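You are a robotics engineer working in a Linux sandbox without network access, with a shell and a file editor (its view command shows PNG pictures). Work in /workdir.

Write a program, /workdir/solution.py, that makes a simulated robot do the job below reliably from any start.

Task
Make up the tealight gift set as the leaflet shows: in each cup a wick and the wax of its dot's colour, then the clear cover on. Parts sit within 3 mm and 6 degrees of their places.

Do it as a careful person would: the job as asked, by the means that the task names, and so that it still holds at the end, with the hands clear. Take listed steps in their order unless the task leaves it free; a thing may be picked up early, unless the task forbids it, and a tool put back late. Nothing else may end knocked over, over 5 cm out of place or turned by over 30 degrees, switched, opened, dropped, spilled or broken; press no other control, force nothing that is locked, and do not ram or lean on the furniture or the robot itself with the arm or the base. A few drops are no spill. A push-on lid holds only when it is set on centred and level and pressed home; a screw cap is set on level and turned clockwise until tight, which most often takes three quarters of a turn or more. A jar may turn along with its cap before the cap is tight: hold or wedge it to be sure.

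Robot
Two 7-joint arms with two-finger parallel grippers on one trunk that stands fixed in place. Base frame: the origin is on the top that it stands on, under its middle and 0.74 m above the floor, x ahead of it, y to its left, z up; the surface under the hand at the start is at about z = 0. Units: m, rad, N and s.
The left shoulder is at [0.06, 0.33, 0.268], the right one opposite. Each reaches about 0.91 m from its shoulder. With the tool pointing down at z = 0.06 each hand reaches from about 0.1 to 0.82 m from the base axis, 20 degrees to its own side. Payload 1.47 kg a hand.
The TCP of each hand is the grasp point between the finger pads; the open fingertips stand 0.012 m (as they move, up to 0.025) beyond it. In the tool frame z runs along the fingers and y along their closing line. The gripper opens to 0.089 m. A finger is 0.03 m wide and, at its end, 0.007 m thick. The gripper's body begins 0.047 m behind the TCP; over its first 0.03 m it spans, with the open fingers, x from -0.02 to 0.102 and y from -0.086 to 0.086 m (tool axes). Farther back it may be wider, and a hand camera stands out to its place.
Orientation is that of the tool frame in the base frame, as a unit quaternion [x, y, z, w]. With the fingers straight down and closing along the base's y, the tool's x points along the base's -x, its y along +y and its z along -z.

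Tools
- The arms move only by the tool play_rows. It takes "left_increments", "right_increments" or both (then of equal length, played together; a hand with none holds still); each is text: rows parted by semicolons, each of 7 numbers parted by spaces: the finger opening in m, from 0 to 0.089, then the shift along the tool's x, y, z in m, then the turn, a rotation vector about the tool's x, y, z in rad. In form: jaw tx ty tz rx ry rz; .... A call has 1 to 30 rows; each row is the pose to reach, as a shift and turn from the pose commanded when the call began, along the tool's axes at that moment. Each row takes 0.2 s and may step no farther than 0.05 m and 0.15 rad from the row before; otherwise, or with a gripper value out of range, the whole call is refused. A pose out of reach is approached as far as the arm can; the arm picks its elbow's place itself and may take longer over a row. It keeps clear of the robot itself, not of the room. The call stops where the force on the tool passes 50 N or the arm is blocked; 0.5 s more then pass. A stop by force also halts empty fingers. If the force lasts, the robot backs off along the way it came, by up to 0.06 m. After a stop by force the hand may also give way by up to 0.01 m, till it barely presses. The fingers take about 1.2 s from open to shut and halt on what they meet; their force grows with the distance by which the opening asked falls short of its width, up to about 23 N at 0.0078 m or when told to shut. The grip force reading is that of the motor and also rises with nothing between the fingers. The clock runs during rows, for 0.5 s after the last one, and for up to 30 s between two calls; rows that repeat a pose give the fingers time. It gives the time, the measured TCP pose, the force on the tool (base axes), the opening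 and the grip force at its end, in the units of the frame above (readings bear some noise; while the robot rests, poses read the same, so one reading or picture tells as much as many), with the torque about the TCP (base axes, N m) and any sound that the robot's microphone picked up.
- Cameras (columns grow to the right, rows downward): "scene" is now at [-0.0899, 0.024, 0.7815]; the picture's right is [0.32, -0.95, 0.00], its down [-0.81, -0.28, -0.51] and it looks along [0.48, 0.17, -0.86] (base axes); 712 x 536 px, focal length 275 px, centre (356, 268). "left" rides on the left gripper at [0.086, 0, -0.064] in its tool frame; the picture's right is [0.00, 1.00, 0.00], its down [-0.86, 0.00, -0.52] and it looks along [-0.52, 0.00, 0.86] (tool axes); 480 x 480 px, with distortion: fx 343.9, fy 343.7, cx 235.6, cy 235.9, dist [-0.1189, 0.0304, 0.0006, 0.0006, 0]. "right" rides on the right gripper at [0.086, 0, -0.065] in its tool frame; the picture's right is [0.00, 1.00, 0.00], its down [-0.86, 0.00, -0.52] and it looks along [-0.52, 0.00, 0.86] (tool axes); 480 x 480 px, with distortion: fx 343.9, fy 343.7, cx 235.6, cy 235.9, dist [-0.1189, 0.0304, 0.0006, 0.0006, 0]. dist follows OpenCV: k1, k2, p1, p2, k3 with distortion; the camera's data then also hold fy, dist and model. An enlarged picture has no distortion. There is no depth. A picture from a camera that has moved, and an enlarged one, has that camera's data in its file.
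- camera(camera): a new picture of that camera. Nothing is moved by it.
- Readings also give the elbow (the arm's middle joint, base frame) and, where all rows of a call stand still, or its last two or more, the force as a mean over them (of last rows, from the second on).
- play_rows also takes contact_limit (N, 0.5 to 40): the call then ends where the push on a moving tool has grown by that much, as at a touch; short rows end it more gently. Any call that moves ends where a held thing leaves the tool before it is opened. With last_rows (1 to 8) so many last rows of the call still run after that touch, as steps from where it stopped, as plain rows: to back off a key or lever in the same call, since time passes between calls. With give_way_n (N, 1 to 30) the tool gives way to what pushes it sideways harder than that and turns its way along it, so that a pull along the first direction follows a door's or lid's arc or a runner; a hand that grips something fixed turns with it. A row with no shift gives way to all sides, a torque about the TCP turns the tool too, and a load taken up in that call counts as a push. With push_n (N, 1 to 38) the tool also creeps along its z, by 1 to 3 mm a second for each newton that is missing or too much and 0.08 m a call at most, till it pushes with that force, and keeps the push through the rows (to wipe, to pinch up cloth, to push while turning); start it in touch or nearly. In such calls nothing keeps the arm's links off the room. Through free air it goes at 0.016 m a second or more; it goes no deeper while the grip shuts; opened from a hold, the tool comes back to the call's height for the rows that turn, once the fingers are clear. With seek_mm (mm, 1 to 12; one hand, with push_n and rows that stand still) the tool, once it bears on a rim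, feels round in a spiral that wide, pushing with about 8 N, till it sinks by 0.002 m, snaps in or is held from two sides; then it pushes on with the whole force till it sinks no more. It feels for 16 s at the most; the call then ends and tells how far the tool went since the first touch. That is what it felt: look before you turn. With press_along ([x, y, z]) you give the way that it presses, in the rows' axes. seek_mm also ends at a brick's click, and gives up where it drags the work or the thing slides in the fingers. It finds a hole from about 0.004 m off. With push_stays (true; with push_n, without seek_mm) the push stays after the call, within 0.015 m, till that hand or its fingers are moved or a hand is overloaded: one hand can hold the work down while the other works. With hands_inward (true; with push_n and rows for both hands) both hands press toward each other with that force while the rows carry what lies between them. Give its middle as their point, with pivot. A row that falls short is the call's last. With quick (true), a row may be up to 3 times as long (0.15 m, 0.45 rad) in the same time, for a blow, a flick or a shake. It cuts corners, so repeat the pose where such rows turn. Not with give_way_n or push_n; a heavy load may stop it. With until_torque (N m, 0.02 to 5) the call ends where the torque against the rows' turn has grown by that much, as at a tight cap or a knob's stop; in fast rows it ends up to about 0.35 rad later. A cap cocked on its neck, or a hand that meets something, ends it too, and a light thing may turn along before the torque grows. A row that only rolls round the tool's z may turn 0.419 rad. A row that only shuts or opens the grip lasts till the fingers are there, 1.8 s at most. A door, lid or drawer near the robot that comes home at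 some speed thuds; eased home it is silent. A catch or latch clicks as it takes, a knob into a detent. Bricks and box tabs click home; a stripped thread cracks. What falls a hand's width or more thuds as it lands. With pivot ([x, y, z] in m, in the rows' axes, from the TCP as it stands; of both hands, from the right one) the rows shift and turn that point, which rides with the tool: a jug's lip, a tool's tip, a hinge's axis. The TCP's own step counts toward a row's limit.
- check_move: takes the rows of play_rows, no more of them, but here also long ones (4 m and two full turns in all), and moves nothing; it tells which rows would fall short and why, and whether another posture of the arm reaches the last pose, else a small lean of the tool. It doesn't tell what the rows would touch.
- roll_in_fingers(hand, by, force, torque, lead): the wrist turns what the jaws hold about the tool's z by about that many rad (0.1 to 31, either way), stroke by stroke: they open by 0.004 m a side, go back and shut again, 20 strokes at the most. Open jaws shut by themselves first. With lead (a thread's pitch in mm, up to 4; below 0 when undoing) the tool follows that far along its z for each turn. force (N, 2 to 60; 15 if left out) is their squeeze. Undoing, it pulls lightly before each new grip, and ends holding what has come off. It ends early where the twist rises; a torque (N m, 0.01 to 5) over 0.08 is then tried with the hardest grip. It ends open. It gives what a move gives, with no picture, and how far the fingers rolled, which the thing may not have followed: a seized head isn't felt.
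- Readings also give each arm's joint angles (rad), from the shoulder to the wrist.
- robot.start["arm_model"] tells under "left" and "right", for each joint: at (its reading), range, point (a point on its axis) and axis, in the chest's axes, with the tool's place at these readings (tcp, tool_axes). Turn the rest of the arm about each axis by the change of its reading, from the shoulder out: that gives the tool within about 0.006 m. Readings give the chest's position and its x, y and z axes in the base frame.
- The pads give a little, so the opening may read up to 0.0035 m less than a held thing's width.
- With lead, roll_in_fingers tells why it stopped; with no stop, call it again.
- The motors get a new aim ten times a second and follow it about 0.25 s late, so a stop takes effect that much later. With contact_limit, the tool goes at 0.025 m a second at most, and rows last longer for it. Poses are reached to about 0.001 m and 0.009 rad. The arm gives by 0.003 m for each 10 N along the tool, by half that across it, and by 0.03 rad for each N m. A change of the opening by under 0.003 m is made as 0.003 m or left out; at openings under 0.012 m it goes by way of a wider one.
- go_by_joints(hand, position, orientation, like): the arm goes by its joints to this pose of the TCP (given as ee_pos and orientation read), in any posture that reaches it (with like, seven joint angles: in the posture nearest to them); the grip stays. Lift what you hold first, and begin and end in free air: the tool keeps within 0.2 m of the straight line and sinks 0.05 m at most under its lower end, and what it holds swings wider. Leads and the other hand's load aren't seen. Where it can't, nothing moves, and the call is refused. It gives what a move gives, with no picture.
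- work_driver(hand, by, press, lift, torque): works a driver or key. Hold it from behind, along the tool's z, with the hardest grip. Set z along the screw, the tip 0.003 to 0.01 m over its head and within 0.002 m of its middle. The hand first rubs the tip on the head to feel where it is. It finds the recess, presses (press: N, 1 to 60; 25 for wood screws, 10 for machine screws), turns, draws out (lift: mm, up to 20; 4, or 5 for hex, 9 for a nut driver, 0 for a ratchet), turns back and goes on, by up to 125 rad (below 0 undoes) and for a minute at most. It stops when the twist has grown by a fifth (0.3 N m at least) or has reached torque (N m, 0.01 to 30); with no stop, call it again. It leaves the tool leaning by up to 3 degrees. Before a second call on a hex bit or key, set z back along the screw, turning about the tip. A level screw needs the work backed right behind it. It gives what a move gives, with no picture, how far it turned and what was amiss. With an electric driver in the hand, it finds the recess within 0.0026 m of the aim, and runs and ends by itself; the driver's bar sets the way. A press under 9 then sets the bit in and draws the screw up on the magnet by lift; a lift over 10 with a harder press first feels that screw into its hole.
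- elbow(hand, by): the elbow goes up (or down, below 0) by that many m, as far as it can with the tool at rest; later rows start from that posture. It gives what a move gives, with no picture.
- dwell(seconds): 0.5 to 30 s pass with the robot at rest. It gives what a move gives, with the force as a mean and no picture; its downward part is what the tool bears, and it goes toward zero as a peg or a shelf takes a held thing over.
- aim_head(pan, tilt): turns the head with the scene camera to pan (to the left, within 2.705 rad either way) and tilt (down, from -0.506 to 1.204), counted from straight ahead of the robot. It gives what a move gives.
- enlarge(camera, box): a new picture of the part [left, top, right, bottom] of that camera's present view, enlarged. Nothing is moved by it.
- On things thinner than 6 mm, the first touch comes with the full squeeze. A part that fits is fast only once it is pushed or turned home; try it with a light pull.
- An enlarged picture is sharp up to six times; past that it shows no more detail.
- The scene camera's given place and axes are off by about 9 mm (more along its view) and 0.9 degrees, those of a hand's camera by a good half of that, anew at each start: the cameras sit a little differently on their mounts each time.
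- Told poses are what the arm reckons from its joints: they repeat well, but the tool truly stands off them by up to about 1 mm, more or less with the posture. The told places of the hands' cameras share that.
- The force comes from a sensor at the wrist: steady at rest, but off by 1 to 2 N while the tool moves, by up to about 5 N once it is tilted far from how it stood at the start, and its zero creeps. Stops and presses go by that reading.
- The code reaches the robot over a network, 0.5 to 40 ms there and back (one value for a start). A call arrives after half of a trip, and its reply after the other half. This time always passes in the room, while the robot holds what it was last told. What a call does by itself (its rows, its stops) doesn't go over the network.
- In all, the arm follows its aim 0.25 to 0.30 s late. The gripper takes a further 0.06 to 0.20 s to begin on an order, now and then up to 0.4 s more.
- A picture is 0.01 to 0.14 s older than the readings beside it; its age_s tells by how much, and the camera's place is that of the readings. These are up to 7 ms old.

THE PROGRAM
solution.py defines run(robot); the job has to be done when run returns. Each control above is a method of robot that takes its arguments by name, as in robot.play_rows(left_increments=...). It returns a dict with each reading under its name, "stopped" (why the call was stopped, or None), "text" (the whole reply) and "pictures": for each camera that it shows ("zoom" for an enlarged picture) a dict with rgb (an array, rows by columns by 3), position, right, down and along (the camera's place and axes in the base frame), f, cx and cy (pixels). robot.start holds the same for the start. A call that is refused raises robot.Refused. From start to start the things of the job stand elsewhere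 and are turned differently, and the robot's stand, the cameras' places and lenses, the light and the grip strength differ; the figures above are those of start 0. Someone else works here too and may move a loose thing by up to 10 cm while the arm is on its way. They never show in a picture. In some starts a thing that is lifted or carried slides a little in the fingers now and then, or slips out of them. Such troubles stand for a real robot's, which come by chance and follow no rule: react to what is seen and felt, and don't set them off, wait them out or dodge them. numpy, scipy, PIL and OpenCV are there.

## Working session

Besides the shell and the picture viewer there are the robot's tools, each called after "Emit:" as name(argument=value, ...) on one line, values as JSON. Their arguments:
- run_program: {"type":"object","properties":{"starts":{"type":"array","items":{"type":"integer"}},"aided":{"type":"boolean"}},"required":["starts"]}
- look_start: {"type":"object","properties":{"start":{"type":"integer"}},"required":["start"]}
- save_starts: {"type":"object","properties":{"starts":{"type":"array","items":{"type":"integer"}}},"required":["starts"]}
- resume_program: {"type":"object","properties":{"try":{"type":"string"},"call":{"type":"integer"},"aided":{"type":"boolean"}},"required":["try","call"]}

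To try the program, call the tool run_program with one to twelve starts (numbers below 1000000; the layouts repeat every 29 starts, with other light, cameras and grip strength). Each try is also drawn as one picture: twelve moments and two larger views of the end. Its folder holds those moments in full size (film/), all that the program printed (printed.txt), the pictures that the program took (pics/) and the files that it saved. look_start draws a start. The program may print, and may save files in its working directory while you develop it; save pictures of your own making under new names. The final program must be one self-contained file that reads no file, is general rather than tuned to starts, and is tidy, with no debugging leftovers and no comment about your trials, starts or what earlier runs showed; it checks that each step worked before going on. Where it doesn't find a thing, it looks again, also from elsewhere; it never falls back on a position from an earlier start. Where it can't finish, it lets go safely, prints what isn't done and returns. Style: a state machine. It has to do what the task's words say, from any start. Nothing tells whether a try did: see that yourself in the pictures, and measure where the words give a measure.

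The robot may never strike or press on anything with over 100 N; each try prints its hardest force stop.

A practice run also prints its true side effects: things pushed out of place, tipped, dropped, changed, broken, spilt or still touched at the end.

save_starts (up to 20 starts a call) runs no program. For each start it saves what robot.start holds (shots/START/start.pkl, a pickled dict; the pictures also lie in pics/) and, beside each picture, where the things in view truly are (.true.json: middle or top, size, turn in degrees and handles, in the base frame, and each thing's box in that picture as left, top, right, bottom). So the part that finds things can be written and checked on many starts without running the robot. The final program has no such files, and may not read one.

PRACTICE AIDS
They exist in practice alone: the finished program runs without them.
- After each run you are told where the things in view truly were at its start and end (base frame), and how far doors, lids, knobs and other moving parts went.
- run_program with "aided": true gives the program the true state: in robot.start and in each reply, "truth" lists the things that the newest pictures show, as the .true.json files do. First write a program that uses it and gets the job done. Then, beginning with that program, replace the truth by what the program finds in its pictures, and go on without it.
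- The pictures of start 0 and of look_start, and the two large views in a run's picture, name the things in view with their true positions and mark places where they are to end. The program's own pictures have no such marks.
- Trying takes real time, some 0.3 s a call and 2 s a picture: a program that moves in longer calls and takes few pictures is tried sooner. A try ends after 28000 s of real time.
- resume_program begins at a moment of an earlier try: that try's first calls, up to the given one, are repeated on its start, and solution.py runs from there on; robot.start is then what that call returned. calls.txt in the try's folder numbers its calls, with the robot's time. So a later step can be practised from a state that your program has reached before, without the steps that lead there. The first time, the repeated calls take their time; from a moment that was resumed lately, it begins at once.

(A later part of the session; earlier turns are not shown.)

```bash
cd /workdir; cat src/c_holder.py src/d_parts.py
```

```text
# ---------------------------------------------------------------- the holder

DOTS = np.array([(x, DOT_Y, DOT_TOP) for x in POCKET_X])
POCKETS = np.array([(x, 0, POCKET_EDGE) for x in POCKET_X])


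def coloured_dots(view):
    """The strongly coloured spots of a dot's size, as (hue index, point on the ledge's level)."""
    spots = []
    for hue in range(3):
        _, _, stats, middles = cv2.connectedComponentsWithStats((view.hues == hue).astype(np.uint8))
        for area, middle in zip(stats[1:, 4], middles[1:]):
            if area >= 15:
                point, right, below = view.on_level(middle + [[0, 0], [1, 0], [0, 1]], DOT_TOP)
                if 0.45 < area * np.cross(below - point, right - point)[2] / (np.pi * DOT_RADIUS ** 2) < 1.9:
                    spots.append((hue, point))
    return spots


def holder_likeness(view, pose):
    """How well a view shows four dots on a grey strip with the grey platform behind it, up to 1."""
    grey = [(x, DOT_Y, LEDGE_TOP) for x in (-0.1, -0.063, -0.051, -0.039, 0, 0.039, 0.051, 0.063, 0.1)]
    grey += [(x, y, PLATFORM_TOP) for x in (-0.1, -0.051, 0, 0.051, 0.1) for y in (-0.02, 0.02)]
    pixels = view.project(placed(pose, np.vstack([DOTS, grey])))
    if not view.shows(pixels[:4]).all():
        return 0.0
    tones = sample(view.tones, pixels)
    strip = np.median(tones[4:13], 0)
    marked = np.linalg.norm(tones[:4] - strip, axis=1) > 0.18
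    plain = (np.linalg.norm(tones[4:, :2] - strip[:2], axis=1) < 0.11)[view.shows(pixels[4:])]
    colours = len(set(hue_of(tones[:4])))
    return float(marked.all() and colours == 4 and np.abs(strip[:2]).sum() < 0.4) * plain.sum() / max(len(plain), 12)


def holder_guesses(view):
    """Poses of the holder that the dots in one view speak for, as (likeness, pose), best first."""
    guesses = []
    for (hue_a, a), (hue_b, b) in combinations(coloured_dots(view), 2):
        for i, j in product(range(4), repeat=2):
            gap = POCKET_X[j] - POCKET_X[i]
            if hue_a != hue_b and abs(gap) > 0.06 and abs(np.linalg.norm(b - a) / abs(gap) - 1) < 0.1:
                yaw = np.arctan2(*((b - a) / gap)[1::-1])
                pose = np.r_[((a + b - rot("z", yaw) @ (DOTS[i] + DOTS[j])) / 2)[:2], yaw]
                guesses.append((holder_likeness(view, pose), pose))
    return sorted((g for g in guesses if g[0] > 0.55), key=lambda g: -g[0])


def find_holder(views):
    """The pose that most views agree on, or None."""
    guesses = [g for view in views for g in holder_guesses(view)[:3]]

    def support(guess):
        return guess[0] + sum(score for score, pose in guesses if np.linalg.norm(pose[:2] - guess[1][:2]) < 0.02
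                              and abs(wrap(pose[2] - guess[1][2])) < 0.2)

    return max(guesses, key=support)[1] if guesses else None


def holder_curves(empty):
    """Points and tangents of the holder's edges in its own frame, given its empty pockets."""
    return join([circle(POCKETS[i], POCKET_RADIUS, 40) for i in empty] + [circle(dot, DOT_RADIUS, 24) for dot in DOTS]
                + [rectangle(*BASE_OUTLINE, LEDGE_TOP), rectangle(*PLATFORM_OUTLINE, PLATFORM_TOP)])


def track_holder(view, pose, empty):
    """The holder's pose (x, y, yaw, z) in one view, near a known one, and the share of its edges that was found."""
    points, tangents = holder_curves(empty)
    for i in set(range(4)) - set(empty):
        view = view.without(placed(pose, np.vstack([circle([POCKET_X[i], 0, z], 0.022, 12)[0] for z in (0.023, 0.04)])))
    if view.shows(view.project(placed(pose, DOTS))).sum() < 2:
        return pose, 0.0

    def curves(x, _):
        return placed(x, points), tangents @ rot("z", x[2]).T, np.ones(len(points), bool)

    return fit_edges([view], curves, pose, (0.0025, 0.0012, 0.0006, 0.0004), lambda x: x[3:] * 300)


def calibrate(views, mount, pose):
    """Fits the camera's mount (in place) and the holder's pose to views of the empty holder."""
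    spots = []
    for view in views:
        for _, point in coloured_dots(view):
            gaps = np.linalg.norm(placed(pose, DOTS) - point, axis=1)
            if gaps.min() < 0.023:
                spots.append((view, gaps.argmin(), view.project(point)))

    def prior(x):
        return x[3:] / [0.02, 0.02, 0.03, 0.05, 0.05, 0.05]

    def dot_misses(x):
        mount[:] = x[3:]
        dots = placed(x[:3], DOTS)
        return np.concatenate([view.project(dots[i]) - pixel for view, i, pixel in spots] + [prior(x)])

    def curves(x, _):
        mount[:] = x[3:]
        points, tangents = shape
        return placed(x[:3], points), tangents @ rot("z", x[2]).T, np.ones(len(points), bool)

    shape = holder_curves(range(4))
    x = least_squares(dot_misses, np.r_[pose, mount], loss="soft_l1", x_scale=1e-2).x
    x, share = fit_edges(views, curves, x, (0.002, 0.001, 0.0007), prior)
    mount[:] = x[3:]
    return x[:3], share


# ---------------------------------------------------------------- finding cups and waxes

MAP_STEP = 0.0025
RANDOM = np.random.default_rng(0)


def table_cells(area, step=MAP_STEP):
    """A grid of table points (x, y) over the area [low corner, high corner]."""
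    return np.stack(np.meshgrid(*(np.arange(a, b, step) for a, b in area.T), indexing="ij"), -1)


def flatten(view, image, cells, z):
    """An image of the view laid onto the level z, and where that is seen."""
    pixels = view.project(np.dstack([cells, np.full(cells.shape[:2], z)]))
    return sample(image, pixels), view.shows(pixels)


def mosaic(views, images, cells, z, wanted=True):
    """The mean of the views' images laid onto the level z; 0 where no view sees it."""
    total, count = np.zeros((2,) + cells.shape[:2], np.float32)
    for view, image in zip(views, images):
        corners = view.on_level(grid([0, view.size[0]], [0, view.size[1]]), z)[:, :2]
        near = wanted & ((cells >= corners.min(0)) & (cells <= corners.max(0))).all(2)
        pixels = view.project(np.c_[cells[near], np.full(near.sum(), z)])
        seen = view.shows(pixels)
        total[near] += sample(image, pixels) * seen
        count[near] += seen
    return total / np.maximum(count, 1)


def peaks(scores, cells, spacing, least, count):
    best = (scores >= least) & (scores == ndimage.maximum_filter(scores, int(spacing / MAP_STEP) | 1))
    found = []
    for point in cells[best][np.argsort(-scores[best])]:
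        if len(found) < count and all(np.linalg.norm(point - other) > spacing / 2 for other in found):
            found.append(point)
    return found


def evidence(view, kind):
    """An image that rises by 1 or more from the table to a part of this kind."""
    if kind in WAXES[:3]:
        return view.tint / (-0.25 if kind == "teal" else 0.25)
    return view.warmth / -0.14


def round_spots(views, kind, area, count):
    """Table points where the views show a round patch that may be this kind of part."""
    cells = table_cells(area)
    radius = SIZES[kind][0]
    inner, outer = (radius - 0.008, radius + (0.007 if kind == "cup" else 0.012))
    total, weight = np.zeros((2,) + cells.shape[:2])
    for view in views:
        image = (view.hues == WAXES.index(kind)).astype(np.float32) if kind in WAXES[:3] else evidence(view, kind)
        flat, seen = flatten(view, image, cells, 0.023)
        if kind not in WAXES[:3]:
            seen &= np.abs(flatten(view, view.tint, cells, 0.023)[0]) < 0.2
        flat = np.where(seen, flat, np.nan)
        for way in circle(0, 1, 12)[0][:, :2] / MAP_STEP:
            inside, outside = (ndimage.shift(flat, np.round(-way * r), order=0, cval=np.nan) for r in (inner, outer))
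            known = np.isfinite(inside + outside)
            total += np.where(known, np.clip(inside - outside, -1, 1), 0)
            weight += known
    return peaks(total / (weight + 4), cells, 0.03, 0.35, count)


def rims(kind, feet, axes, eye, count=24):
    """Points, tangents and visibility of the upper and lower rim of cylinders, each rim as far as it is outline."""
    radius, height = SIZES[kind]
    outward, along = (v @ axes.transpose(0, 2, 1) for v in circle(0, 1, count))
    up = axes[:, None, :, 2]
    low = feet[:, None] + radius * outward + CHAMFER * up
    high = low + (height - CHAMFER - (kind in WAXES) * CHAMFER) * up
    side_seen = ((eye - low) * outward).sum(2) > 0
    return ((high, along, side_seen != (((eye - high) * up).sum(2) > 0)),
            (low, along, side_seen != (((eye - low) * up).sum(2) < 0)))


def outline_contrast(view, image, kind, feet, axes, gap):
    """Sum of the evidence's fall across each pose's outline, and the number of points seen."""
    high, low = rims(kind, feet, axes, view.place)
    if kind == "cup":
        facing = ((view.place - high[0][:, :1]) * axes[:, None, :, 2]).sum(2) > 0.03
        points, tangents, visible = high[0], high[1], np.broadcast_to(facing, high[2].shape)
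    else:
        points, tangents, visible = (np.concatenate(pair, 1) for pair in zip(high, low))
    pixels, across = normals(view, points, tangents)
    across *= np.sign(((pixels - pixels.mean(1, keepdims=True)) * across).sum(2, keepdims=True))
    across *= gap * view.scale(feet[0])
    seen = visible & view.shows(pixels + across)
    fall = np.clip(sample(image, pixels - across) - sample(image, pixels + across), -1, 2.5)
    fall = np.where(fall > 1, 0.9 + 0.1 * fall, fall)
    if kind not in WAXES[:3]:
        fall *= np.abs(sample(view.tint, pixels - 2 * across)) < 0.2
    return (fall * seen).sum(1), seen.sum(1)


def hole_darkness(view, feet, axes):
    """How clearly a wax's hole shows in the middle of its top, from 0 to 1; and whether it is in sight."""
    tops = feet + axes[:, :, 2] * SIZES["cream"][1]
    ring = view.project(tops[:, None] + circle(0, 0.006, 6)[0] @ axes.transpose(0, 2, 1))
    depth = sample(view.light, ring).min(1) - sample(view.light, view.project(tops))
    seen = view.shows(ring).all(1) & ((unit(view.place - tops) * axes[:, :, 2]).sum(1) > 0.3)
    return np.clip(depth / 0.6, 0, 1) * seen, seen


def blotchiness(views, part):
    """How uneven the light is over a part's top: low for a wax, high for the mirror inside a cup."""
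    rings = np.array([circle(UP * SIZES[part.kind][1], r, 24)[0] for r in np.arange(0.005, 0.0151, 0.002)])
    steps = []
    for view in views:
        pixels = view.project(rings @ part.axes.T + part.foot)
        if view.shows(pixels).all() and unit(view.place - part.top) @ part.up > 0.4:
            steps.append(np.abs(np.diff(sample(view.light, pixels), 2, axis=0)).mean())
    return np.median(steps) if steps else np.nan


def colour_at(views, point):
    """The name of the colour that the views show round a point; cream stands for any pale one."""
    pixels = [view.project(circle(point, 0.004, 8)[0]) for view in views]
    tones = np.concatenate([sample(view.tones, p)[view.shows(p)] for view, p in zip(views, pixels)])
    return WAXES[hue_of(np.median(tones, 0))] if len(tones) else None


def afloat(kind, feet, axes):
    """By how much poses sink into the table or hang above a board."""
    lowest = feet[:, 2] - foot_height(kind, axes[:, 2, 2])
    return np.maximum(np.abs(lowest - BOARD_TOP / 2) - BOARD_TOP / 2 - 0.0015, 0)


def climb(kind, score, feet, axes, rounds, pivot=0.7):
    """Random search for the best pose. Each round is (sampling gap, shift, turn) and keeps the best few."""
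    lever = SIZES[kind][1] * pivot
    for gap, shift, twist in rounds:
        best = np.argsort(-score(feet, axes, gap))[:12].repeat(30)
        noise = RANDOM.normal(size=(2, len(best), 3)) * RANDOM.random((len(best), 1))
        noise[:, ::30] = 0
        held = feet[best] + axes[best, :, 2] * lever + noise[0] * shift
        axes = turn(noise[1] * twist) @ axes[best]
        feet = held - axes[:, :, 2] * lever
    scores = score(feet, axes, rounds[-1][0])
    return Part(kind, feet[scores.argmax()], axes[scores.argmax()], scores.max())


def resting(kind, spot, reach, step, axes, pivot):
    """Poses on the table or on a board, with the point `pivot` of the way up the axis near the spot."""
    offsets = grid(*[np.arange(-reach, reach + 1e-6, step)] * 2, [0, BOARD_TOP])
    feet = -axes[:, :, 2] * SIZES[kind][1] * pivot + np.r_[spot, 0]
    feet[:, 2] = foot_height(kind, axes[:, 2, 2])
    return (feet[:, None] + offsets).reshape(-1, 3), axes.repeat(len(offsets), 0)


def facing_views(views, spot):
    """The few views that show most of a spot."""
    ring = circle(np.r_[spot, 0.02], 0.025, 8)[0]
    shown = [view.shows(view.project(ring)).sum() * view.scale(ring[0]) ** 0.5 for view in views]
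    return [views[i] for i in np.argsort(shown)[::-1][:4] if shown[i] > 0.3 * max(shown)]


def fit_round(views, kind, spot):
    """The pose of a loose cup or wax near a spot, with a score of about 1 for a sure find."""
    views = facing_views(views, spot)
    if not views:
        return Part(kind, np.r_[spot, 0])
    images = [evidence(view, kind) for view in views]

    def score(feet, axes, gap):
        fall, seen = np.sum([outline_contrast(view, image, kind, feet, axes, gap)
                             for view, image in zip(views, images)], 0)
        total = fall / (np.maximum(seen, 36) + 4)
        if kind != "cup":
            dark, seen = np.sum([hole_darkness(view, feet, axes) for view in views], 0)
            total *= 1 - min(0.0004 / gap, 0.4) * (1 - dark / np.maximum(seen, 1))
        return total - 40 * afloat(kind, feet, axes) - 0.03 * np.sqrt(np.abs(1 - axes[:, 2, 2]))

    axes = np.concatenate([[np.eye(3)], tilted([0.4], 8), tilted([np.pi / 2], 12)])
    feet, axes = resting(kind, spot, 0.009, 0.003, axes, 1 if kind == "cup" else 0.5)
    rounds = [(0.004, 0.003, 0.2), (0.003, 0.002, 0.15), (0.002, 0.0015, 0.1), (0.0015, 0.001, 0.06),
              (0.001, 0.0007, 0.04), (0.001, 0.0005, 0.03), (0.001, 0.0003, 0.02)]
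    part = climb(kind, score, feet, axes, rounds)
    if kind in WAXES and colour_at(views, part.middle + UP * 0.012) != kind:
        part.score = 0.0
    return part
```

```bash
cd /workdir; cat src/e_edges.py src/f_wicks.py
```

```text
# ---------------------------------------------------------------- parts by their edges

def tube_sides(points, tangents, radius, eye):
    """The two outlines of a thin tube round a curve."""
    offset = radius * unit(np.cross(tangents, points - eye))
    return [(points + sign * offset, tangents, np.ones(points.shape[:-1], bool)) for sign in (1, -1)]


def part_curves(kind, feet, axes, eye):
    """Points, tangents and visibility of the edges that parts at these poses show to the eye."""
    radius, height = SIZES[kind]
    facing = (((eye - feet) * axes[:, :, 2]).sum(1) > height)[:, None]

    def posed(curve, visible=True):
        points, tangents = (v @ axes.transpose(0, 2, 1) for v in curve)
        return points + feet[:, None], tangents, np.broadcast_to(visible, points.shape[:2])

    if kind == "cover":
        label = [segment((x, -radius, height), (x, radius, height), 16) for x in (-LABEL_HALF_LENGTH, LABEL_HALF_LENGTH)]
        return posed(join([rectangle(COVER_HALF_LENGTH, -radius, radius, height), *label]))
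    if kind == "wick":
        disc = posed(circle(UP * DISC_HEIGHT / 2, radius - DISC_HEIGHT / 2, 24))
        outer, inner = tube_sides(*disc[:2], DISC_HEIGHT / 2, eye)
        above = (((eye - feet) * axes[:, :, 2]).sum(1) > 0)[:, None, None]
        stem = posed(segment(UP * 0.005, UP * height, 12))
        tip = posed((np.tile(UP * height, (3, 1)), np.tile(UP, (3, 1))))
        sideways = unit(np.cross(tip[1], tip[0] - eye))
        end = tip[0] - tip[1] * STEM_RADIUS + unit(np.cross(tip[0] - eye, sideways)) * STEM_RADIUS
        return join_rows([(np.where(above, inner[0], outer[0]), *outer[1:]), (end, sideways, tip[2]),
                          *tube_sides(*stem[:2], STEM_RADIUS, eye)])
    high, low = rims(kind, feet, axes, eye, 48)
    if kind == "cup":
        return join_rows([(*high[:2], high[2] | facing), posed(circle(UP * height, CUP_MOUTH, 48), facing), low])
    outward = unit(high[0] - high[0].mean(1, keepdims=True))
    side_seen = ((eye - high[0]) * outward).sum(2) > 0
    bevel_seen = ((eye - high[0]) * (outward + axes[:, None, :, 2])).sum(2) > 0
    return join_rows([posed(circle(UP * height, radius - CHAMFER, 48), facing & (side_seen | ~bevel_seen)),
                      posed(circle(UP * height, HOLE_RADIUS, 16), facing), (*high[:2], bevel_seen), low])


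def join_rows(curves):
    return tuple(np.concatenate(part, 1) for part in zip(*curves))


def edge_contrast(view, kind, feet, axes, gap):
    """Sum of the change of tone across each pose's edges, at most 1 a point, and the number of points seen."""
    points, tangents, visible = part_curves(kind, feet, axes, view.place)
    pixels, across = normals(view, points, tangents)
    across *= gap * view.scale(feet[0])
    seen = visible & view.shows(pixels)
    change = np.linalg.norm((sample(view.tones, pixels + across) - sample(view.tones, pixels - across)) * EDGE_GAIN, axis=2)
    return (np.tanh(change / 0.25) * seen).sum(1), seen.sum(1)


def nudged(part, x, pivot):
    """A part shifted by x[:3] and turned by x[3:] about a pivot."""
    twist = turn(x[3:])
    return replace(part, foot=pivot + x[:3] + twist @ (part.foot - pivot), axes=twist @ part.axes)


def refine(views, part, reaches, stiffness):
    """A part's pose fitted to its edges; its score becomes the share of them that was found."""
    def curves(x, view):
        moved = nudged(part, x, part.top)
        return [v[0] for v in part_curves(part.kind, moved.foot[None], moved.axes[None], view.place)]

    x, share = fit_edges(views, curves, np.zeros(6), reaches, lambda x: x * stiffness)
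    return replace(nudged(part, x, part.top), score=share)


def edge_likeness(views, kind, feet, axes, gap):
    change, seen = np.sum([edge_contrast(view, kind, feet, axes, gap) for view in views], 0)
    return change / (seen + 8)


def refit(views, guess, shift, twist):
    """A part's pose by its edges alone, within about `shift` and `twist` of a guess."""
    def score(feet, axes, gap):
        strayed = np.linalg.norm(feet - guess.foot, axis=1) / shift + np.linalg.norm(axes[:, :, 2] - guess.up, axis=1) / twist
        return edge_likeness(views, guess.kind, feet, axes, gap) - 0.02 * strayed

    rounds = [(max(shift * k / 2, 0.0005), shift * k, twist * k) for k in (1, 0.6, 0.35, 0.2, 0.1)]
    found = climb(guess.kind, score, np.tile(guess.foot, (12, 1)), np.tile(guess.axes, (12, 1, 1)), rounds)
    fits = [refine(views, part, (0.0007, 0.0004, 0.0003), np.array([30, 30, 100, 2, 2, 2])) for part in (guess, found)]
    return max(fits, key=lambda part: score(part.foot[None], part.axes[None], 0.0004)[0])


def level_shift(view, part, reach):
    """The level shift that best lays a part on its edges in one view, and how much like it the view then looks."""
    best = np.zeros(3)
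    for step, gap in ((reach / 5, 0.001), (reach / 15, 0.0005), (reach / 50, 0.0004)):
        shifts = best + grid(*[np.arange(-5, 6) * step] * 2, [0])
        scores = edge_likeness([view], part.kind, part.foot + shifts, np.tile(part.axes, (len(shifts), 1, 1)), gap)
        best = shifts[(scores - 8 * np.linalg.norm(shifts, axis=1)).argmax()]
    return best, scores.max()


def fit_held(view, expected):
    """The pose of a part between the fingers, in the tool frame: it can only slide and swing in the pads' plane."""
    def scores(feet, axes, gap):
        strayed = np.linalg.norm((feet - expected.foot) * [2, 2, 1], axis=1) + 0.02 * np.linalg.norm(axes[:, :, 2] - expected.up, axis=1)
        return edge_likeness([view], expected.kind, feet, axes, gap) - 0.1 * np.sqrt(strayed / 0.01)

    steps = np.arange(-6, 6.1) * 0.0015
    swing = np.arange(-6, 6.1) * (0.02 if expected.kind == "cover" else 0.07)
    moves = grid(steps, [0], steps + 0.003, [0], swing, [0])
    twists = turn(moves[:, 3:])
    rough = scores(expected.top + moves[:, :3] + twists @ (expected.foot - expected.top), twists @ expected.axes, 0.0008)
    stiffness = np.array([200, 1000, 100, 20, 5, 20] if expected.kind == "wick" else [30, 30, 30, 20, 1, 1])

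    def best_of(starts):
        fits = [refine([view], part, (0.0008, 0.0004, 0.0003), stiffness) for part in starts]
        return max(fits, key=lambda part: scores(part.foot[None], part.axes[None], 0.0003)[0] + part.score / 2)

    part = best_of([expected] + [nudged(expected, moves[i], expected.top) for i in np.argsort(-rough)[:2]])
    ray = unit(part.top - view.place)
    return best_of(replace(part, foot=part.foot + ray * step) for step in (0, -0.003, 0.003))


def finger_offset(view, opening):
    """How far the half-open fingers stand off their told place, from a view given in the tool frame."""
    tip, points, outward = fingertip(opening), [], []
    for side, (y, z, way) in product((-1, 1), (((0.003, 0.006), (0.0019, 0.0019), (0, 1)), ((0.0062, 0.0062), (0.006, 0.017), (1, 0)),
                                               ((0.0118, 0.0118), (0.025, 0.036), (1, 0)))):
        points.append(segment(*((0.015, side * (opening / 2 + y[i]), tip - z[i]) for i in (0, 1)), 8)[0])
        outward.append(np.tile([0, side * way[0], way[1]], (8, 1)))
    points, outward, best = np.concatenate(points), np.concatenate(outward), np.zeros(3)
    for step in (0.001, 0.0004, 0.00015):
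        offsets = best + grid(*[np.arange(-4, 5) * step] * 3)
        inner, outer = (sample(view.light, view.project(points + offsets[:, None] + k * (step + 0.0002) * outward)) for k in (-1, 1))
        best = offsets[(np.tanh(outer - inner).mean(1) - 3e3 * (offsets ** 2).sum(1)).argmax()]
    return best


# ---------------------------------------------------------------- finding wicks

def pale_detail(view, width):
    """What is paler than its surroundings and narrower than `width`, about 1 for a wick."""
    return cv2.morphologyEx(view.paleness, cv2.MORPH_TOPHAT, round_kernel(width * view.table_scale)) * view.open


def wick_guesses(views, area, count, taken):
    """Standing, leaning or lying poses along which the views agree on a pale line; taken(points) rules places out."""
    step = 0.002
    cells = table_cells(area, step)
    free = ~taken(np.dstack([cells, np.full(cells.shape[:2], 0.015)]))
    lines = [cv2.GaussianBlur(np.tanh(np.maximum(pale_detail(view, 0.007) - 0.3, 0) * 2), (0, 0), 0.0007 * view.table_scale)
             for view in views]
    blots = [np.tanh(np.maximum(pale_detail(view, 0.02) - 0.7, 0)) for view in views]
    levels = np.arange(0.003, 0.045, 0.004)
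    layers = [np.pad(np.sqrt(mosaic(views, lines, cells, z, free) + 0.01), 20) for z in levels]
    axes = np.concatenate([[np.eye(3)] * 2, tilted([0.7, 0.9, 1.15, 1.4], 32), tilted([1.73] * 2, 32)])
    heights = foot_height("wick", axes[:, 2, 2])
    heights[[1, *range(-32, 0)]] += BOARD_TOP
    best, which = np.zeros(free.shape), np.zeros(free.shape, int)
    for n, (axis, height) in enumerate(zip(axes[:, :, 2], heights)):
        score = 0
        for x, y, z in np.outer([0.008, 0.014, 0.02, 0.026, 0.032], axis) + UP * height:
            layer = layers[np.abs(levels - z).argmin()]
            score = score + layer[20 + round(x / step):, 20 + round(y / step):][:len(best), :best.shape[1]] / 5
        if n < 2:
            score += 0.3 * mosaic(views, blots, cells, height + 0.001, free)
        which[score > best] = n
        best = np.maximum(best, score)
    guesses = []
    for _ in range(count):
        i, j = np.unravel_index((best * free).argmax(), best.shape)
        guesses.append(Part("wick", np.r_[cells[i, j], heights[which[i, j]]], axes[which[i, j]]))
        best[np.linalg.norm(cells - cells[i, j], axis=2) < 0.014] = 0
    return guesses


def wick_contrast(view, feet, axes, gap):
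    """How wick-like poses look in a view, summed over the stem and the disc, and the weight of what is seen."""
    along = np.array([0.006, 0.011, 0.016, 0.021, 0.026, 0.031, 0.036, 0.042, 0.047, -0.009])
    points = feet[:, None] + along[:, None] * axes[:, None, :, 2]
    pixels, across = normals(view, points, axes[:, None, :, 2])
    scale = view.scale(feet[0])
    across *= (STEM_RADIUS + max(gap, 0.0012)) * scale
    change = sample(view.tones, pixels) - sample(view.tones, np.array([pixels + across, pixels - across]))
    pale, shaded = (change @ PALENESS).min(0), (change @ [-3, -3, -3]).min(0)
    ridge = np.tanh(np.maximum(np.maximum(pale, shaded), -0.2) / 0.9)
    spread = np.linalg.norm(pixels[:, 6] - pixels[:, 0], axis=1) / scale / 0.03
    seen = view.shows(pixels) * np.clip(2 * spread - 0.3, 0.05, 1)[:, None]
    stem = (ridge * seen)[:, :7].sum(1) - (np.maximum(ridge, 0) * seen)[:, 7:].sum(1)

    rim, tangents = (v @ axes.transpose(0, 2, 1) for v in circle(UP * DISC_HEIGHT / 2, SIZES["wick"][0], 12))
    pixels, across = normals(view, feet[:, None] + rim, tangents)
    across *= gap * scale
    change = np.linalg.norm((sample(view.tones, pixels + across) - sample(view.tones, pixels - across)) * EDGE_GAIN, axis=2)
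    shown = view.shows(pixels) * 0.4
    return stem + (np.tanh(change / 0.3) * shown).sum(1), seen[:, :7].sum(1) + shown.sum(1)


def fit_wick(views, guess):
    """The pose of a wick near a guess; a sure find scores over 0.6."""
    views = facing_views(views, guess.middle[:2])
    if not views:
        return guess

    def score(feet, axes, gap):
        contrast, seen = np.sum([wick_contrast(view, feet, axes, gap) for view in views], 0)
        return contrast / (np.maximum(seen, 18) + 1) - 40 * afloat("wick", feet, axes)

    rounds = [(0.0018, 0.003, 0.15), (0.0016, 0.002, 0.1), (0.0012, 0.001, 0.05), (0.0008, 0.0006, 0.03), (0.0007, 0.0004, 0.02)]
    slanted = tilted([0.5, 0.7, 0.9, 1.1, 1.3, 1.5, 1.73], 32)
    starts = [resting("wick", guess.foot[:2], 0.009, 0.0015, np.eye(3)[None], 0),
              (guess.foot + np.outer(np.arange(-6, 6) * 0.002, guess.up), np.tile(guess.axes, (12, 1, 1))),
              *(resting("wick", (guess.foot + share * (guess.top - guess.foot))[:2], 0.003, 0.003, slanted, share)
                for share in (0, 0.6))]
    return max((climb("wick", score, feet, axes, rounds, 0.5) for feet, axes in starts), key=lambda part: part.score)
```

```bash
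cd /workdir; cat src/g_room.py src/k_arm.py; cat dev/build.py dev/show.py dev/dbg.py
```

```text
# ---------------------------------------------------------------- the cover and the things round the work

ROOM = np.array([[0.0, -0.44], [0.76, 1.0]])
BASKET, BASKET_RIM, BASKET_LOAD = (0.15, 0.115), 0.085, 0.15
LEAFLET, LEAFLET_TOP = (0.21, 0.0965), 0.265
OTHER_TOP = 0.045


def outside(*excess):
    """Distance from a solid, given by how far points lie beyond each of its bounds; negative inside."""
    return np.sqrt(sum(np.maximum(e, 0) ** 2 for e in excess)) + np.minimum(np.maximum.reduce(excess), 0)


def slab(pose, half_x, half_y, top):
    """The distance function of a block that stands on the table."""
    def distance(points):
        u, v, z = np.moveaxis(local(pose, points), -1, 0)
        return outside(np.abs(u) - half_x, np.abs(v) - half_y, z - top)
    return distance


def heap(pose, half_x, half_y, wall, slope, top):
    """The distance function of a block whose top rises from its walls with a slope."""
    def distance(points):
        u, v, z = np.moveaxis(local(pose, points), -1, 0)
        u, v = np.abs(u) - half_x, np.abs(v) - half_y
        roof = (z - wall + slope * (np.maximum(u, v) if wall else v)) / np.hypot(1, slope)
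        return np.maximum(outside(u, v, z - top), roof)
    return distance


def best_matches(image, cells, weights, reach, count):
    """Poses (x, y, yaw) where the pattern weights(u, v) best matches a map, for a pattern like after half a turn."""
    step = cells[1, 0, 0] - cells[0, 0, 0]
    offsets = table_cells(np.outer([-1, 1], [1, 1]) * (reach // step) * step + [[0], [1e-6]], step)
    yaws = np.arange(0, np.pi, step / reach)
    scores = np.array([cv2.filter2D(np.float32(image), -1, np.float32(weights(*np.moveaxis(
        offsets @ rot("z", yaw)[:2, :2], -1, 0))), borderType=cv2.BORDER_CONSTANT) for yaw in yaws])
    best, poses = scores.max(0), []
    for _ in range(count):
        i, j = np.unravel_index(best.argmax(), best.shape)
        poses.append(np.r_[cells[i, j], yaws[scores[:, i, j].argmax()]])
        best[np.linalg.norm(cells - cells[i, j], axis=2) < reach / 3] = -np.inf
    return poses


def leaflet_weights(u, v):
    gap = outside(np.abs(u) - LEAFLET[0], np.abs(v) - LEAFLET[1])
    return -np.sign(gap) * (np.abs(gap) < 0.02)


def rim_weights(u, v):
    gap = outside(np.abs(u) - BASKET[0] + 0.025, np.abs(v) - BASKET[1] + 0.025) - 0.0235
    return np.exp(-(gap / 0.004) ** 2) - 0.4 * np.exp(-(gap / 0.01) ** 2)


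def polish(score, pose, reach, steps=2):
    """Searches ever finer grids for the flat pose with the best score; returns both."""
    for _ in range(5):
        shifts = np.linspace(-reach, reach, 2 * steps + 1)
        poses = pose + grid(shifts, shifts, np.linspace(-3, 3, 5) * min(reach, 0.01))
        reach, steps = reach / 2, 2
        scores = score(poses)
        pose = poses[scores.argmax()]
    return scores.max(), pose


def all_placed(poses, points):
    return points @ rot("z", poses[:, 2]).transpose(0, 2, 1) + (poses * [1, 1, 0])[:, None]


def step_across(views, images, poses, inner, outer):
    """For each pose, the mean fall of the images from inner points to outer ones, up to 1."""
    total, count = np.zeros((2, len(poses)))
    for view, image in zip(views, images):
        if not view.shows(view.project(placed(poses[0], inner))).any():
            continue
        a, b = (view.project(all_placed(poses, points)) for points in (inner, outer))
        seen = view.shows(a) & view.shows(b)
        total += (np.tanh(sample(image, a) - sample(image, b)) * seen).sum(1)
        count += seen.sum(1)
    return total / (count + len(inner) / 2)


def loop(half_x, half_y, z, grow, corner=0.0):
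    """Points along a rectangle that is grown outward, without its corners."""
    x, y = np.linspace(corner - half_x, half_x - corner, 14), np.linspace(corner - half_y, half_y - corner, 10)
    return np.vstack([grid(x, [-half_y - grow, half_y + grow], [z]), grid([-half_x - grow, half_x + grow], y, [z])])


def fit_cover(views, pose, shift):
    """The cover near a flat pose, standing on a board, the table or the holder; a sure find scores over 0.6."""
    radius, height = SIZES["cover"]
    images = [view.warmth / -0.12 for view in views]
    fits = []
    for level in (0, BOARD_TOP, POCKET_FLOOR):
        def points(grow):
            label = grid(np.array([-1, 1]) * (LABEL_HALF_LENGTH - grow), np.linspace(-0.02, 0.02, 10), [level + height])
            return np.vstack([loop(COVER_HALF_LENGTH, radius, level + height, grow, 0.004)[[*range(10), *range(18, 48)]], label])

        inner, outer = points(-0.0025), points(0.0025)
        score, found = polish(lambda poses: step_across(views, images, poses, inner, outer), pose, shift)
        fits.append(Part("cover", np.r_[found[:2], level], rot("z", found[2]), score))
    return max(fits, key=lambda part: part.score)


def cover_guesses(views, area, count):
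    """Flat poses where the views show a warm label between two hazy halves."""
    def weights(u, v):
        body = outside(np.abs(u) - COVER_HALF_LENGTH, np.abs(v) - SIZES["cover"][0])
        label = (body < 0) & (np.abs(u) < LABEL_HALF_LENGTH)
        around = (body > 0.008) & (body < 0.02)
        halves = (body < 0) & ~label
        return 0.6 * label / label.sum() + 0.4 * around / around.sum() - halves / halves.sum()

    cells = table_cells(area, 0.004)
    wood = wood_tones(views)
    images = [np.where(np.abs(view.tint) < 0.15, np.clip(view.warmth - wood[0] - wood[1], -0.2, 0), -0.1) for view in views]
    return best_matches(mosaic(views, images, cells, 0.052), cells, weights, 0.13, count)


def wood_tones(views):
    cells = table_cells(WORK_AREA, 0.01)
    return np.median(np.concatenate([flat[seen] for flat, seen in (flatten(v, v.tones, cells, 0) for v in views)]), 0)


def find_boards(views, wood):
    """The cork boards, as (pose, half length, half width)."""
    cells = table_cells(WORK_AREA)
    images = [np.sign(cv2.blur(view.warmth, (5, 5)) - wood[0] - wood[1] - 0.2) for view in views]
    cork = np.uint8(mosaic(views, images, cells, BOARD_TOP) > 0)
    count, labels = cv2.connectedComponents(cv2.morphologyEx(cork, cv2.MORPH_OPEN, round_kernel(0.016 / MAP_STEP)))
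    boards = []
    for patch in (cells[labels == i] for i in range(1, count)):
        if len(patch) * MAP_STEP ** 2 > 0.004:
            middle, size, angle = cv2.minAreaRect(np.float32(patch * 1000))
            boards.append((np.r_[np.array(middle) / 1000, np.radians(angle)], *(np.array(size) / 2000 + MAP_STEP / 2)))
    return boards


def distance_to(part, points):
    radius, height = SIZES[part.kind]
    u, v, z = np.moveaxis((points - part.foot) @ part.axes, -1, 0)
    if part.kind == "cover":
        return outside(np.abs(u) - COVER_HALF_LENGTH, np.abs(v) - radius, np.abs(z - height / 2) - height / 2)
    across = np.hypot(u, v)
    if part.kind == "wick":
        return np.minimum(outside(across - radius, np.abs(z - DISC_HEIGHT / 2) - DISC_HEIGHT / 2),
                          outside(across - STEM_RADIUS, np.abs(z - height / 2) - height / 2))
    return outside(across - radius, np.abs(z - height / 2) - height / 2)


def find_obstacles(views, wood, known):
    """Distance functions of the leaflet, the basket and whatever else hides the table but isn't known."""
    cells = table_cells(ROOM, 0.005)
    pale = [np.tanh((wood[0] + wood[1] - 0.09 - cv2.blur(view.warmth, (3, 3))) / 0.05) for view in views]
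    grey = [np.where(view.hues < 0, image, 0) for view, image in zip(views, pale)]
    found = []

    def unexplained(images, z):
        points = np.dstack([cells, np.full(cells.shape[:2], 0.012)])
        free = np.min([distance(points) for distance in [known, *found]], 0) > 0.012
        return np.where(free, mosaic(views, images, cells, z), -1)

    def leaflet_score(poses):
        return step_across(views, grey, poses, loop(*LEAFLET, 0, -0.004), loop(*LEAFLET, 0, 0.004))

    def rim_score(poses):
        rim = loop(*BASKET, BASKET_RIM, -0.0015, 0.03)
        return sum(step_across(views, bright, poses, rim, loop(*BASKET, BASKET_RIM, grow, 0.03)) for grow in (-0.006, 0.003)) / 2

    guess = best_matches(unexplained(grey, 0), cells, leaflet_weights, 0.26, 1)[0]
    score, pose = polish(leaflet_score, guess, 0.012, 3)
    print('leaflet',round(score,2),pose)
    if score > 0.2:
        found.append(heap(pose, *LEAFLET, 0, LEAFLET_TOP / LEAFLET[1], LEAFLET_TOP))
    bright = [view.paleness for view in views]
    ridges = [cv2.blur(np.tanh(pale_detail(view, 0.011)), (5, 5)) * (image > 0) for view, image in zip(views, grey)]
    guesses = best_matches(np.maximum(unexplained(ridges, BASKET_RIM), 0), cells, rim_weights, 0.2, 3)
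    score, pose = max((polish(rim_score, guess, 0.006, 3) for guess in guesses), key=lambda fit: fit[0])
    print('basket',round(score,2),pose)
    if score > 0.2:
        found.append(heap(pose, *BASKET, BASKET_RIM + 0.002, 1.3, BASKET_LOAD))
    rest = cv2.morphologyEx(np.uint8(unexplained(pale, 0.01) > 0.6), cv2.MORPH_OPEN, round_kernel(11))
    gaps = np.float32(ndimage.distance_transform_edt(1 - rest) * 0.005) if rest.any() else np.ones(rest.shape, np.float32)

    def others(points):
        index = np.clip((points[..., :2] - ROOM[0]) / 0.005, 0, np.array(gaps.shape) - 1)
        return outside(sample(gaps, index[..., ::-1]) - 0.005, points[..., 2] - OTHER_TOP)

    return found + [others]


# ---------------------------------------------------------------- the arm

DOWN = np.diag([-1.0, 1.0, -1.0])
CAMERA_PLACE, CAMERA_AXIS = np.array([0.086, 0, -0.064]), unit(np.array([-0.52, 0, 0.86]))
WIDE_OPEN = 0.089


def pointing(yaw, lean=0.0):
    """Tool axes: straight down, leant about the closing line (camera side down if positive), turned."""
    return rot("z", yaw) @ rot("y", lean) @ DOWN


def fingertip(opening):
    """How far the fingertips stand beyond the TCP."""
    return np.interp(opening, [0, 0.02, 0.036, 0.045, 0.06, 0.089], [0.0255, 0.0265, 0.0259, 0.0248, 0.0222, 0.0133])


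class Kinematics:
    """Closed-form model of a 7-joint arm with a ball shoulder, from the robot's own description."""

    def __init__(self, start, hand):
        model = start["arm_model"][hand]
        chest = np.array(start["chest axes"]).T
        points = np.array(model["point"] + [model["tcp"]]) @ chest.T + start["chest position"]
        axes = np.array(model["axis"]) @ chest.T
        for i, angle in enumerate(model["at"]):
            back = turn(-angle * unit(axes[i]))
            points[i + 1:] = (points[i + 1:] - points[i]) @ back.T + points[i]
            axes[i + 1:] = axes[i + 1:] @ back.T
        self.shoulder = points[1]
        self.upper, self.fore, self.hand = np.diff(points[[1, 3, 5, 7]], axis=0) * [1, 0, 1]
        self.signs = np.sign(axes[:, 1] + axes[:, 2])
        self.limits = np.array(model["range"])

    def forward(self, joints):
        """TCP places, tool axes, elbows and wrists for rows of joint angles."""
        t = np.atleast_2d(joints) * self.signs
        upper = rot("z", t[:, 0]) @ rot("y", t[:, 1]) @ rot("z", t[:, 2])
        fore = upper @ rot("y", t[:, 3])
        hand = fore @ rot("z", t[:, 4]) @ rot("y", t[:, 5])
        elbow = self.shoulder + upper @ self.upper
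        wrist = elbow + fore @ self.fore
        return wrist + hand @ self.hand, hand @ rot("z", t[:, 6] + np.pi), elbow, wrist

    def postures(self, place, axes):
        """Rows of joint angles that reach a pose, over the range of the last joint."""
        t7 = np.tile(np.linspace(-3, 3, 121), 2)
        hand = axes @ rot("z", -t7 - np.pi)
        reach = np.einsum("nji,nj->ni", hand, self.shoulder - place + hand @ self.hand)
        a, b = np.linalg.norm(self.upper), np.linalg.norm(self.fore)
        with np.errstate(invalid="ignore"):
            t4 = np.arccos(((reach ** 2).sum(1) - a * a - b * b) / (2 * a * b))
            t4 += np.arctan2(self.upper[0], self.upper[2]) - np.arctan2(self.fore[0], self.fore[2])
            back = -(rot("y", -np.nan_to_num(t4)) @ self.upper + self.fore)
            t6 = np.repeat([1, -1], 121) * np.arccos(back[:, 2] / np.hypot(reach[:, 0], reach[:, 2]))
        t6 = wrap(t6 - np.arctan2(reach[:, 0], reach[:, 2]))
        real = np.isfinite(t4 + t6)
        if not real.any():
            return np.zeros((0, 7))
        t4, t6, t7, hand, reach, back = (v[real] for v in (t4, t6, t7, hand, reach, back))
        mid = np.einsum("nij,nj->ni", rot("y", t6), reach)
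        t5 = wrap(np.arctan2(back[:, 1], back[:, 0]) - np.arctan2(mid[:, 1], mid[:, 0]))
        upper = hand @ rot("y", -t6) @ rot("z", -t5) @ rot("y", -t4)
        t1, t2 = np.arctan2(upper[:, 1, 2], upper[:, 0, 2]), np.arccos(np.clip(upper[:, 2, 2], -1, 1))
        t3 = np.arctan2(upper[:, 2, 1], -upper[:, 2, 0])
        q = np.vstack([np.c_[t1, t2, t3, t4, t5, t6, t7],
                       np.c_[wrap(t1 + np.pi), -t2, wrap(t3 + np.pi), t4, t5, t6, t7]]) * self.signs
        return q[((q > self.limits[:, 0] + 0.02) & (q < self.limits[:, 1] - 0.02)).all(1)]

    def strain(self, q):
        """How awkward postures are: twisted, or close to a joint's limit."""
        room = np.minimum(q - self.limits[:, 0], self.limits[:, 1] - q)
        return q[:, 2] ** 2 + 0.5 * q[:, 4] ** 2 + 0.2 * q[:, 0] ** 2 + (0.03 / room).sum(1)

    def best(self, place, axes):
        """The easiest posture for a pose and its strain; (None, inf) if there is none."""
        q = self.postures(place, axes)
        if not len(q):
            return None, np.inf
        strain = self.strain(q)
        return q[strain.argmin()], strain.min()


class Arm:
    """One arm's readings and elementary moves."""

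    def __init__(self, robot, hand):
        self.robot, self.hand, self.model = robot, hand, Kinematics(robot.start, hand)
        self.read(robot.start)
        self.jaw = min(self.width, WIDE_OPEN)

    def read(self, reply):
        """Takes in a reply's readings; True if the move ran to its end."""
        self.reply = reply
        self.place, self.joints, self.force = (np.array(reply[f"{self.hand}_{key}"], float)
                                               for key in ("ee_pos", "joint angles", "wrist_force"))
        self.axes = Rotation.from_quat(reply[f"{self.hand}_orientation"]).as_matrix()
        self.width = reply[f"{self.hand}_grip_width"]
        return not reply.get("stopped")

    def play(self, rows, **options):
        text = ";".join(" ".join(f"{v:.6f}" for v in (self.jaw, *row)) for row in rows)
        return self.read(self.robot.play_rows(**{f"{self.hand}_increments": text}, **options))

    def glide(self, place, axes=None, step=0.025, **options):
        """Goes to a pose in a straight line."""
        shift = (place - self.place) @ self.axes
        twist = np.zeros(3) if axes is None else Rotation.from_matrix(self.axes.T @ axes).as_rotvec()
        count = int(min(max(np.linalg.norm(shift) / step, np.linalg.norm(twist) / 0.1), 28)) + 1
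        return self.play(np.outer(np.r_[1:count + 1, count] / count, np.r_[shift, twist]), **options)

    def shift(self, by, **options):
        return self.glide(self.place + by, **options)

    def grip(self, opening):
        self.jaw = opening
        self.play(np.zeros((1, 6)))
        return self.play(np.zeros((2, 6)))

    def swing(self, joints, pose=None):
        """Goes to a posture by the joints."""
        place, axes = pose or [v[0] for v in self.model.forward(joints)[:2]]
        return self.read(self.robot.go_by_joints(
            hand=self.hand, position=place.tolist(), like=np.asarray(joints).tolist(),
            orientation=Rotation.from_matrix(axes).as_quat().tolist()))
import glob,sys
parts=sorted(glob.glob('/workdir/src/[a-y]_*.py'))
txt=''.join(open(p).read() for p in parts)
open('/workdir/dev/sol.py','w').write(txt)
if len(sys.argv)>1:
    extra=''.join(open(p).read() for p in sys.argv[1:] if p!='-')
    open('/workdir/solution.py','w').write(txt+extra)
import sys,pickle,cv2,numpy as np,glob
def load(s):
    return pickle.load(open(sorted(glob.glob(f'/workdir/runs/00[78]_start{s}/data.pkl'))[-1],'rb'))
def mont(ims,n,out='/workdir/dev/m.png',size=None):
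    if size: ims=[cv2.resize(i,(size,size),interpolation=cv2.INTER_AREA) for i in ims]
    H=max(i.shape[0] for i in ims); W=max(i.shape[1] for i in ims)
    ims=[cv2.copyMakeBorder(i,0,H-i.shape[0],0,W-i.shape[1],0) for i in ims]
    while len(ims)%n: ims.append(np.zeros_like(ims[0]))
    cv2.imwrite(out,np.vstack([np.hstack(ims[i:i+n]) for i in range(0,len(ims),n)])[...,::-1])
if __name__=='__main__':
    D=load(sys.argv[1]); tags=sys.argv[2].split(',')
    mont([d['pic']['rgb'] for d in D['data'] if d['tag'] in tags],int(sys.argv[3]),size=int(sys.argv[4]) if len(sys.argv)>4 else None)
import sys,time,pickle; sys.path.insert(0,'/workdir/dev')
import show
from sol import *
np.set_printoptions(precision=4,suppress=True,linewidth=200)
def crop(v,centre,pts=(),half=0.04,img=None,size=240):
    c=v.project(np.array(centre)); h=half*v.scale(np.array(centre)); k=size/(2*h)
    M=np.array([[k,0,size/2-k*c[0]],[0,k,size/2-k*c[1]]])
    im=cv2.warpAffine(v.rgb if img is None else np.dstack([np.clip(img,0,255)]*3).astype(np.uint8),M,(size,size),flags=cv2.INTER_LINEAR)
    for P,col in pts:
        if len(P):
            for u in v.project(np.array(P))*k+M[:,2]:
                if (u>=0).all() and (u<size-1).all(): im[int(u[1]):int(u[1])+2,int(u[0]):int(u[0])+2]=col
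    return im
def rimpts(p,v):
    a,b=rims(p.kind,p.foot[None],p.axes[None],v.place)
    return np.vstack([a[0][0] if p.kind=='cup' else a[0][a[2]],b[0][b[2]],[p.top]])
KINDS={'deep metal cup':'cup','pressed wax blank':'cream','waxed wick':'wick','clear cover':'cover'}
def curvepts(p,v):
    a=part_curves(p.kind,p.foot[None],p.axes[None],v.place); return a[0][a[2]]
```

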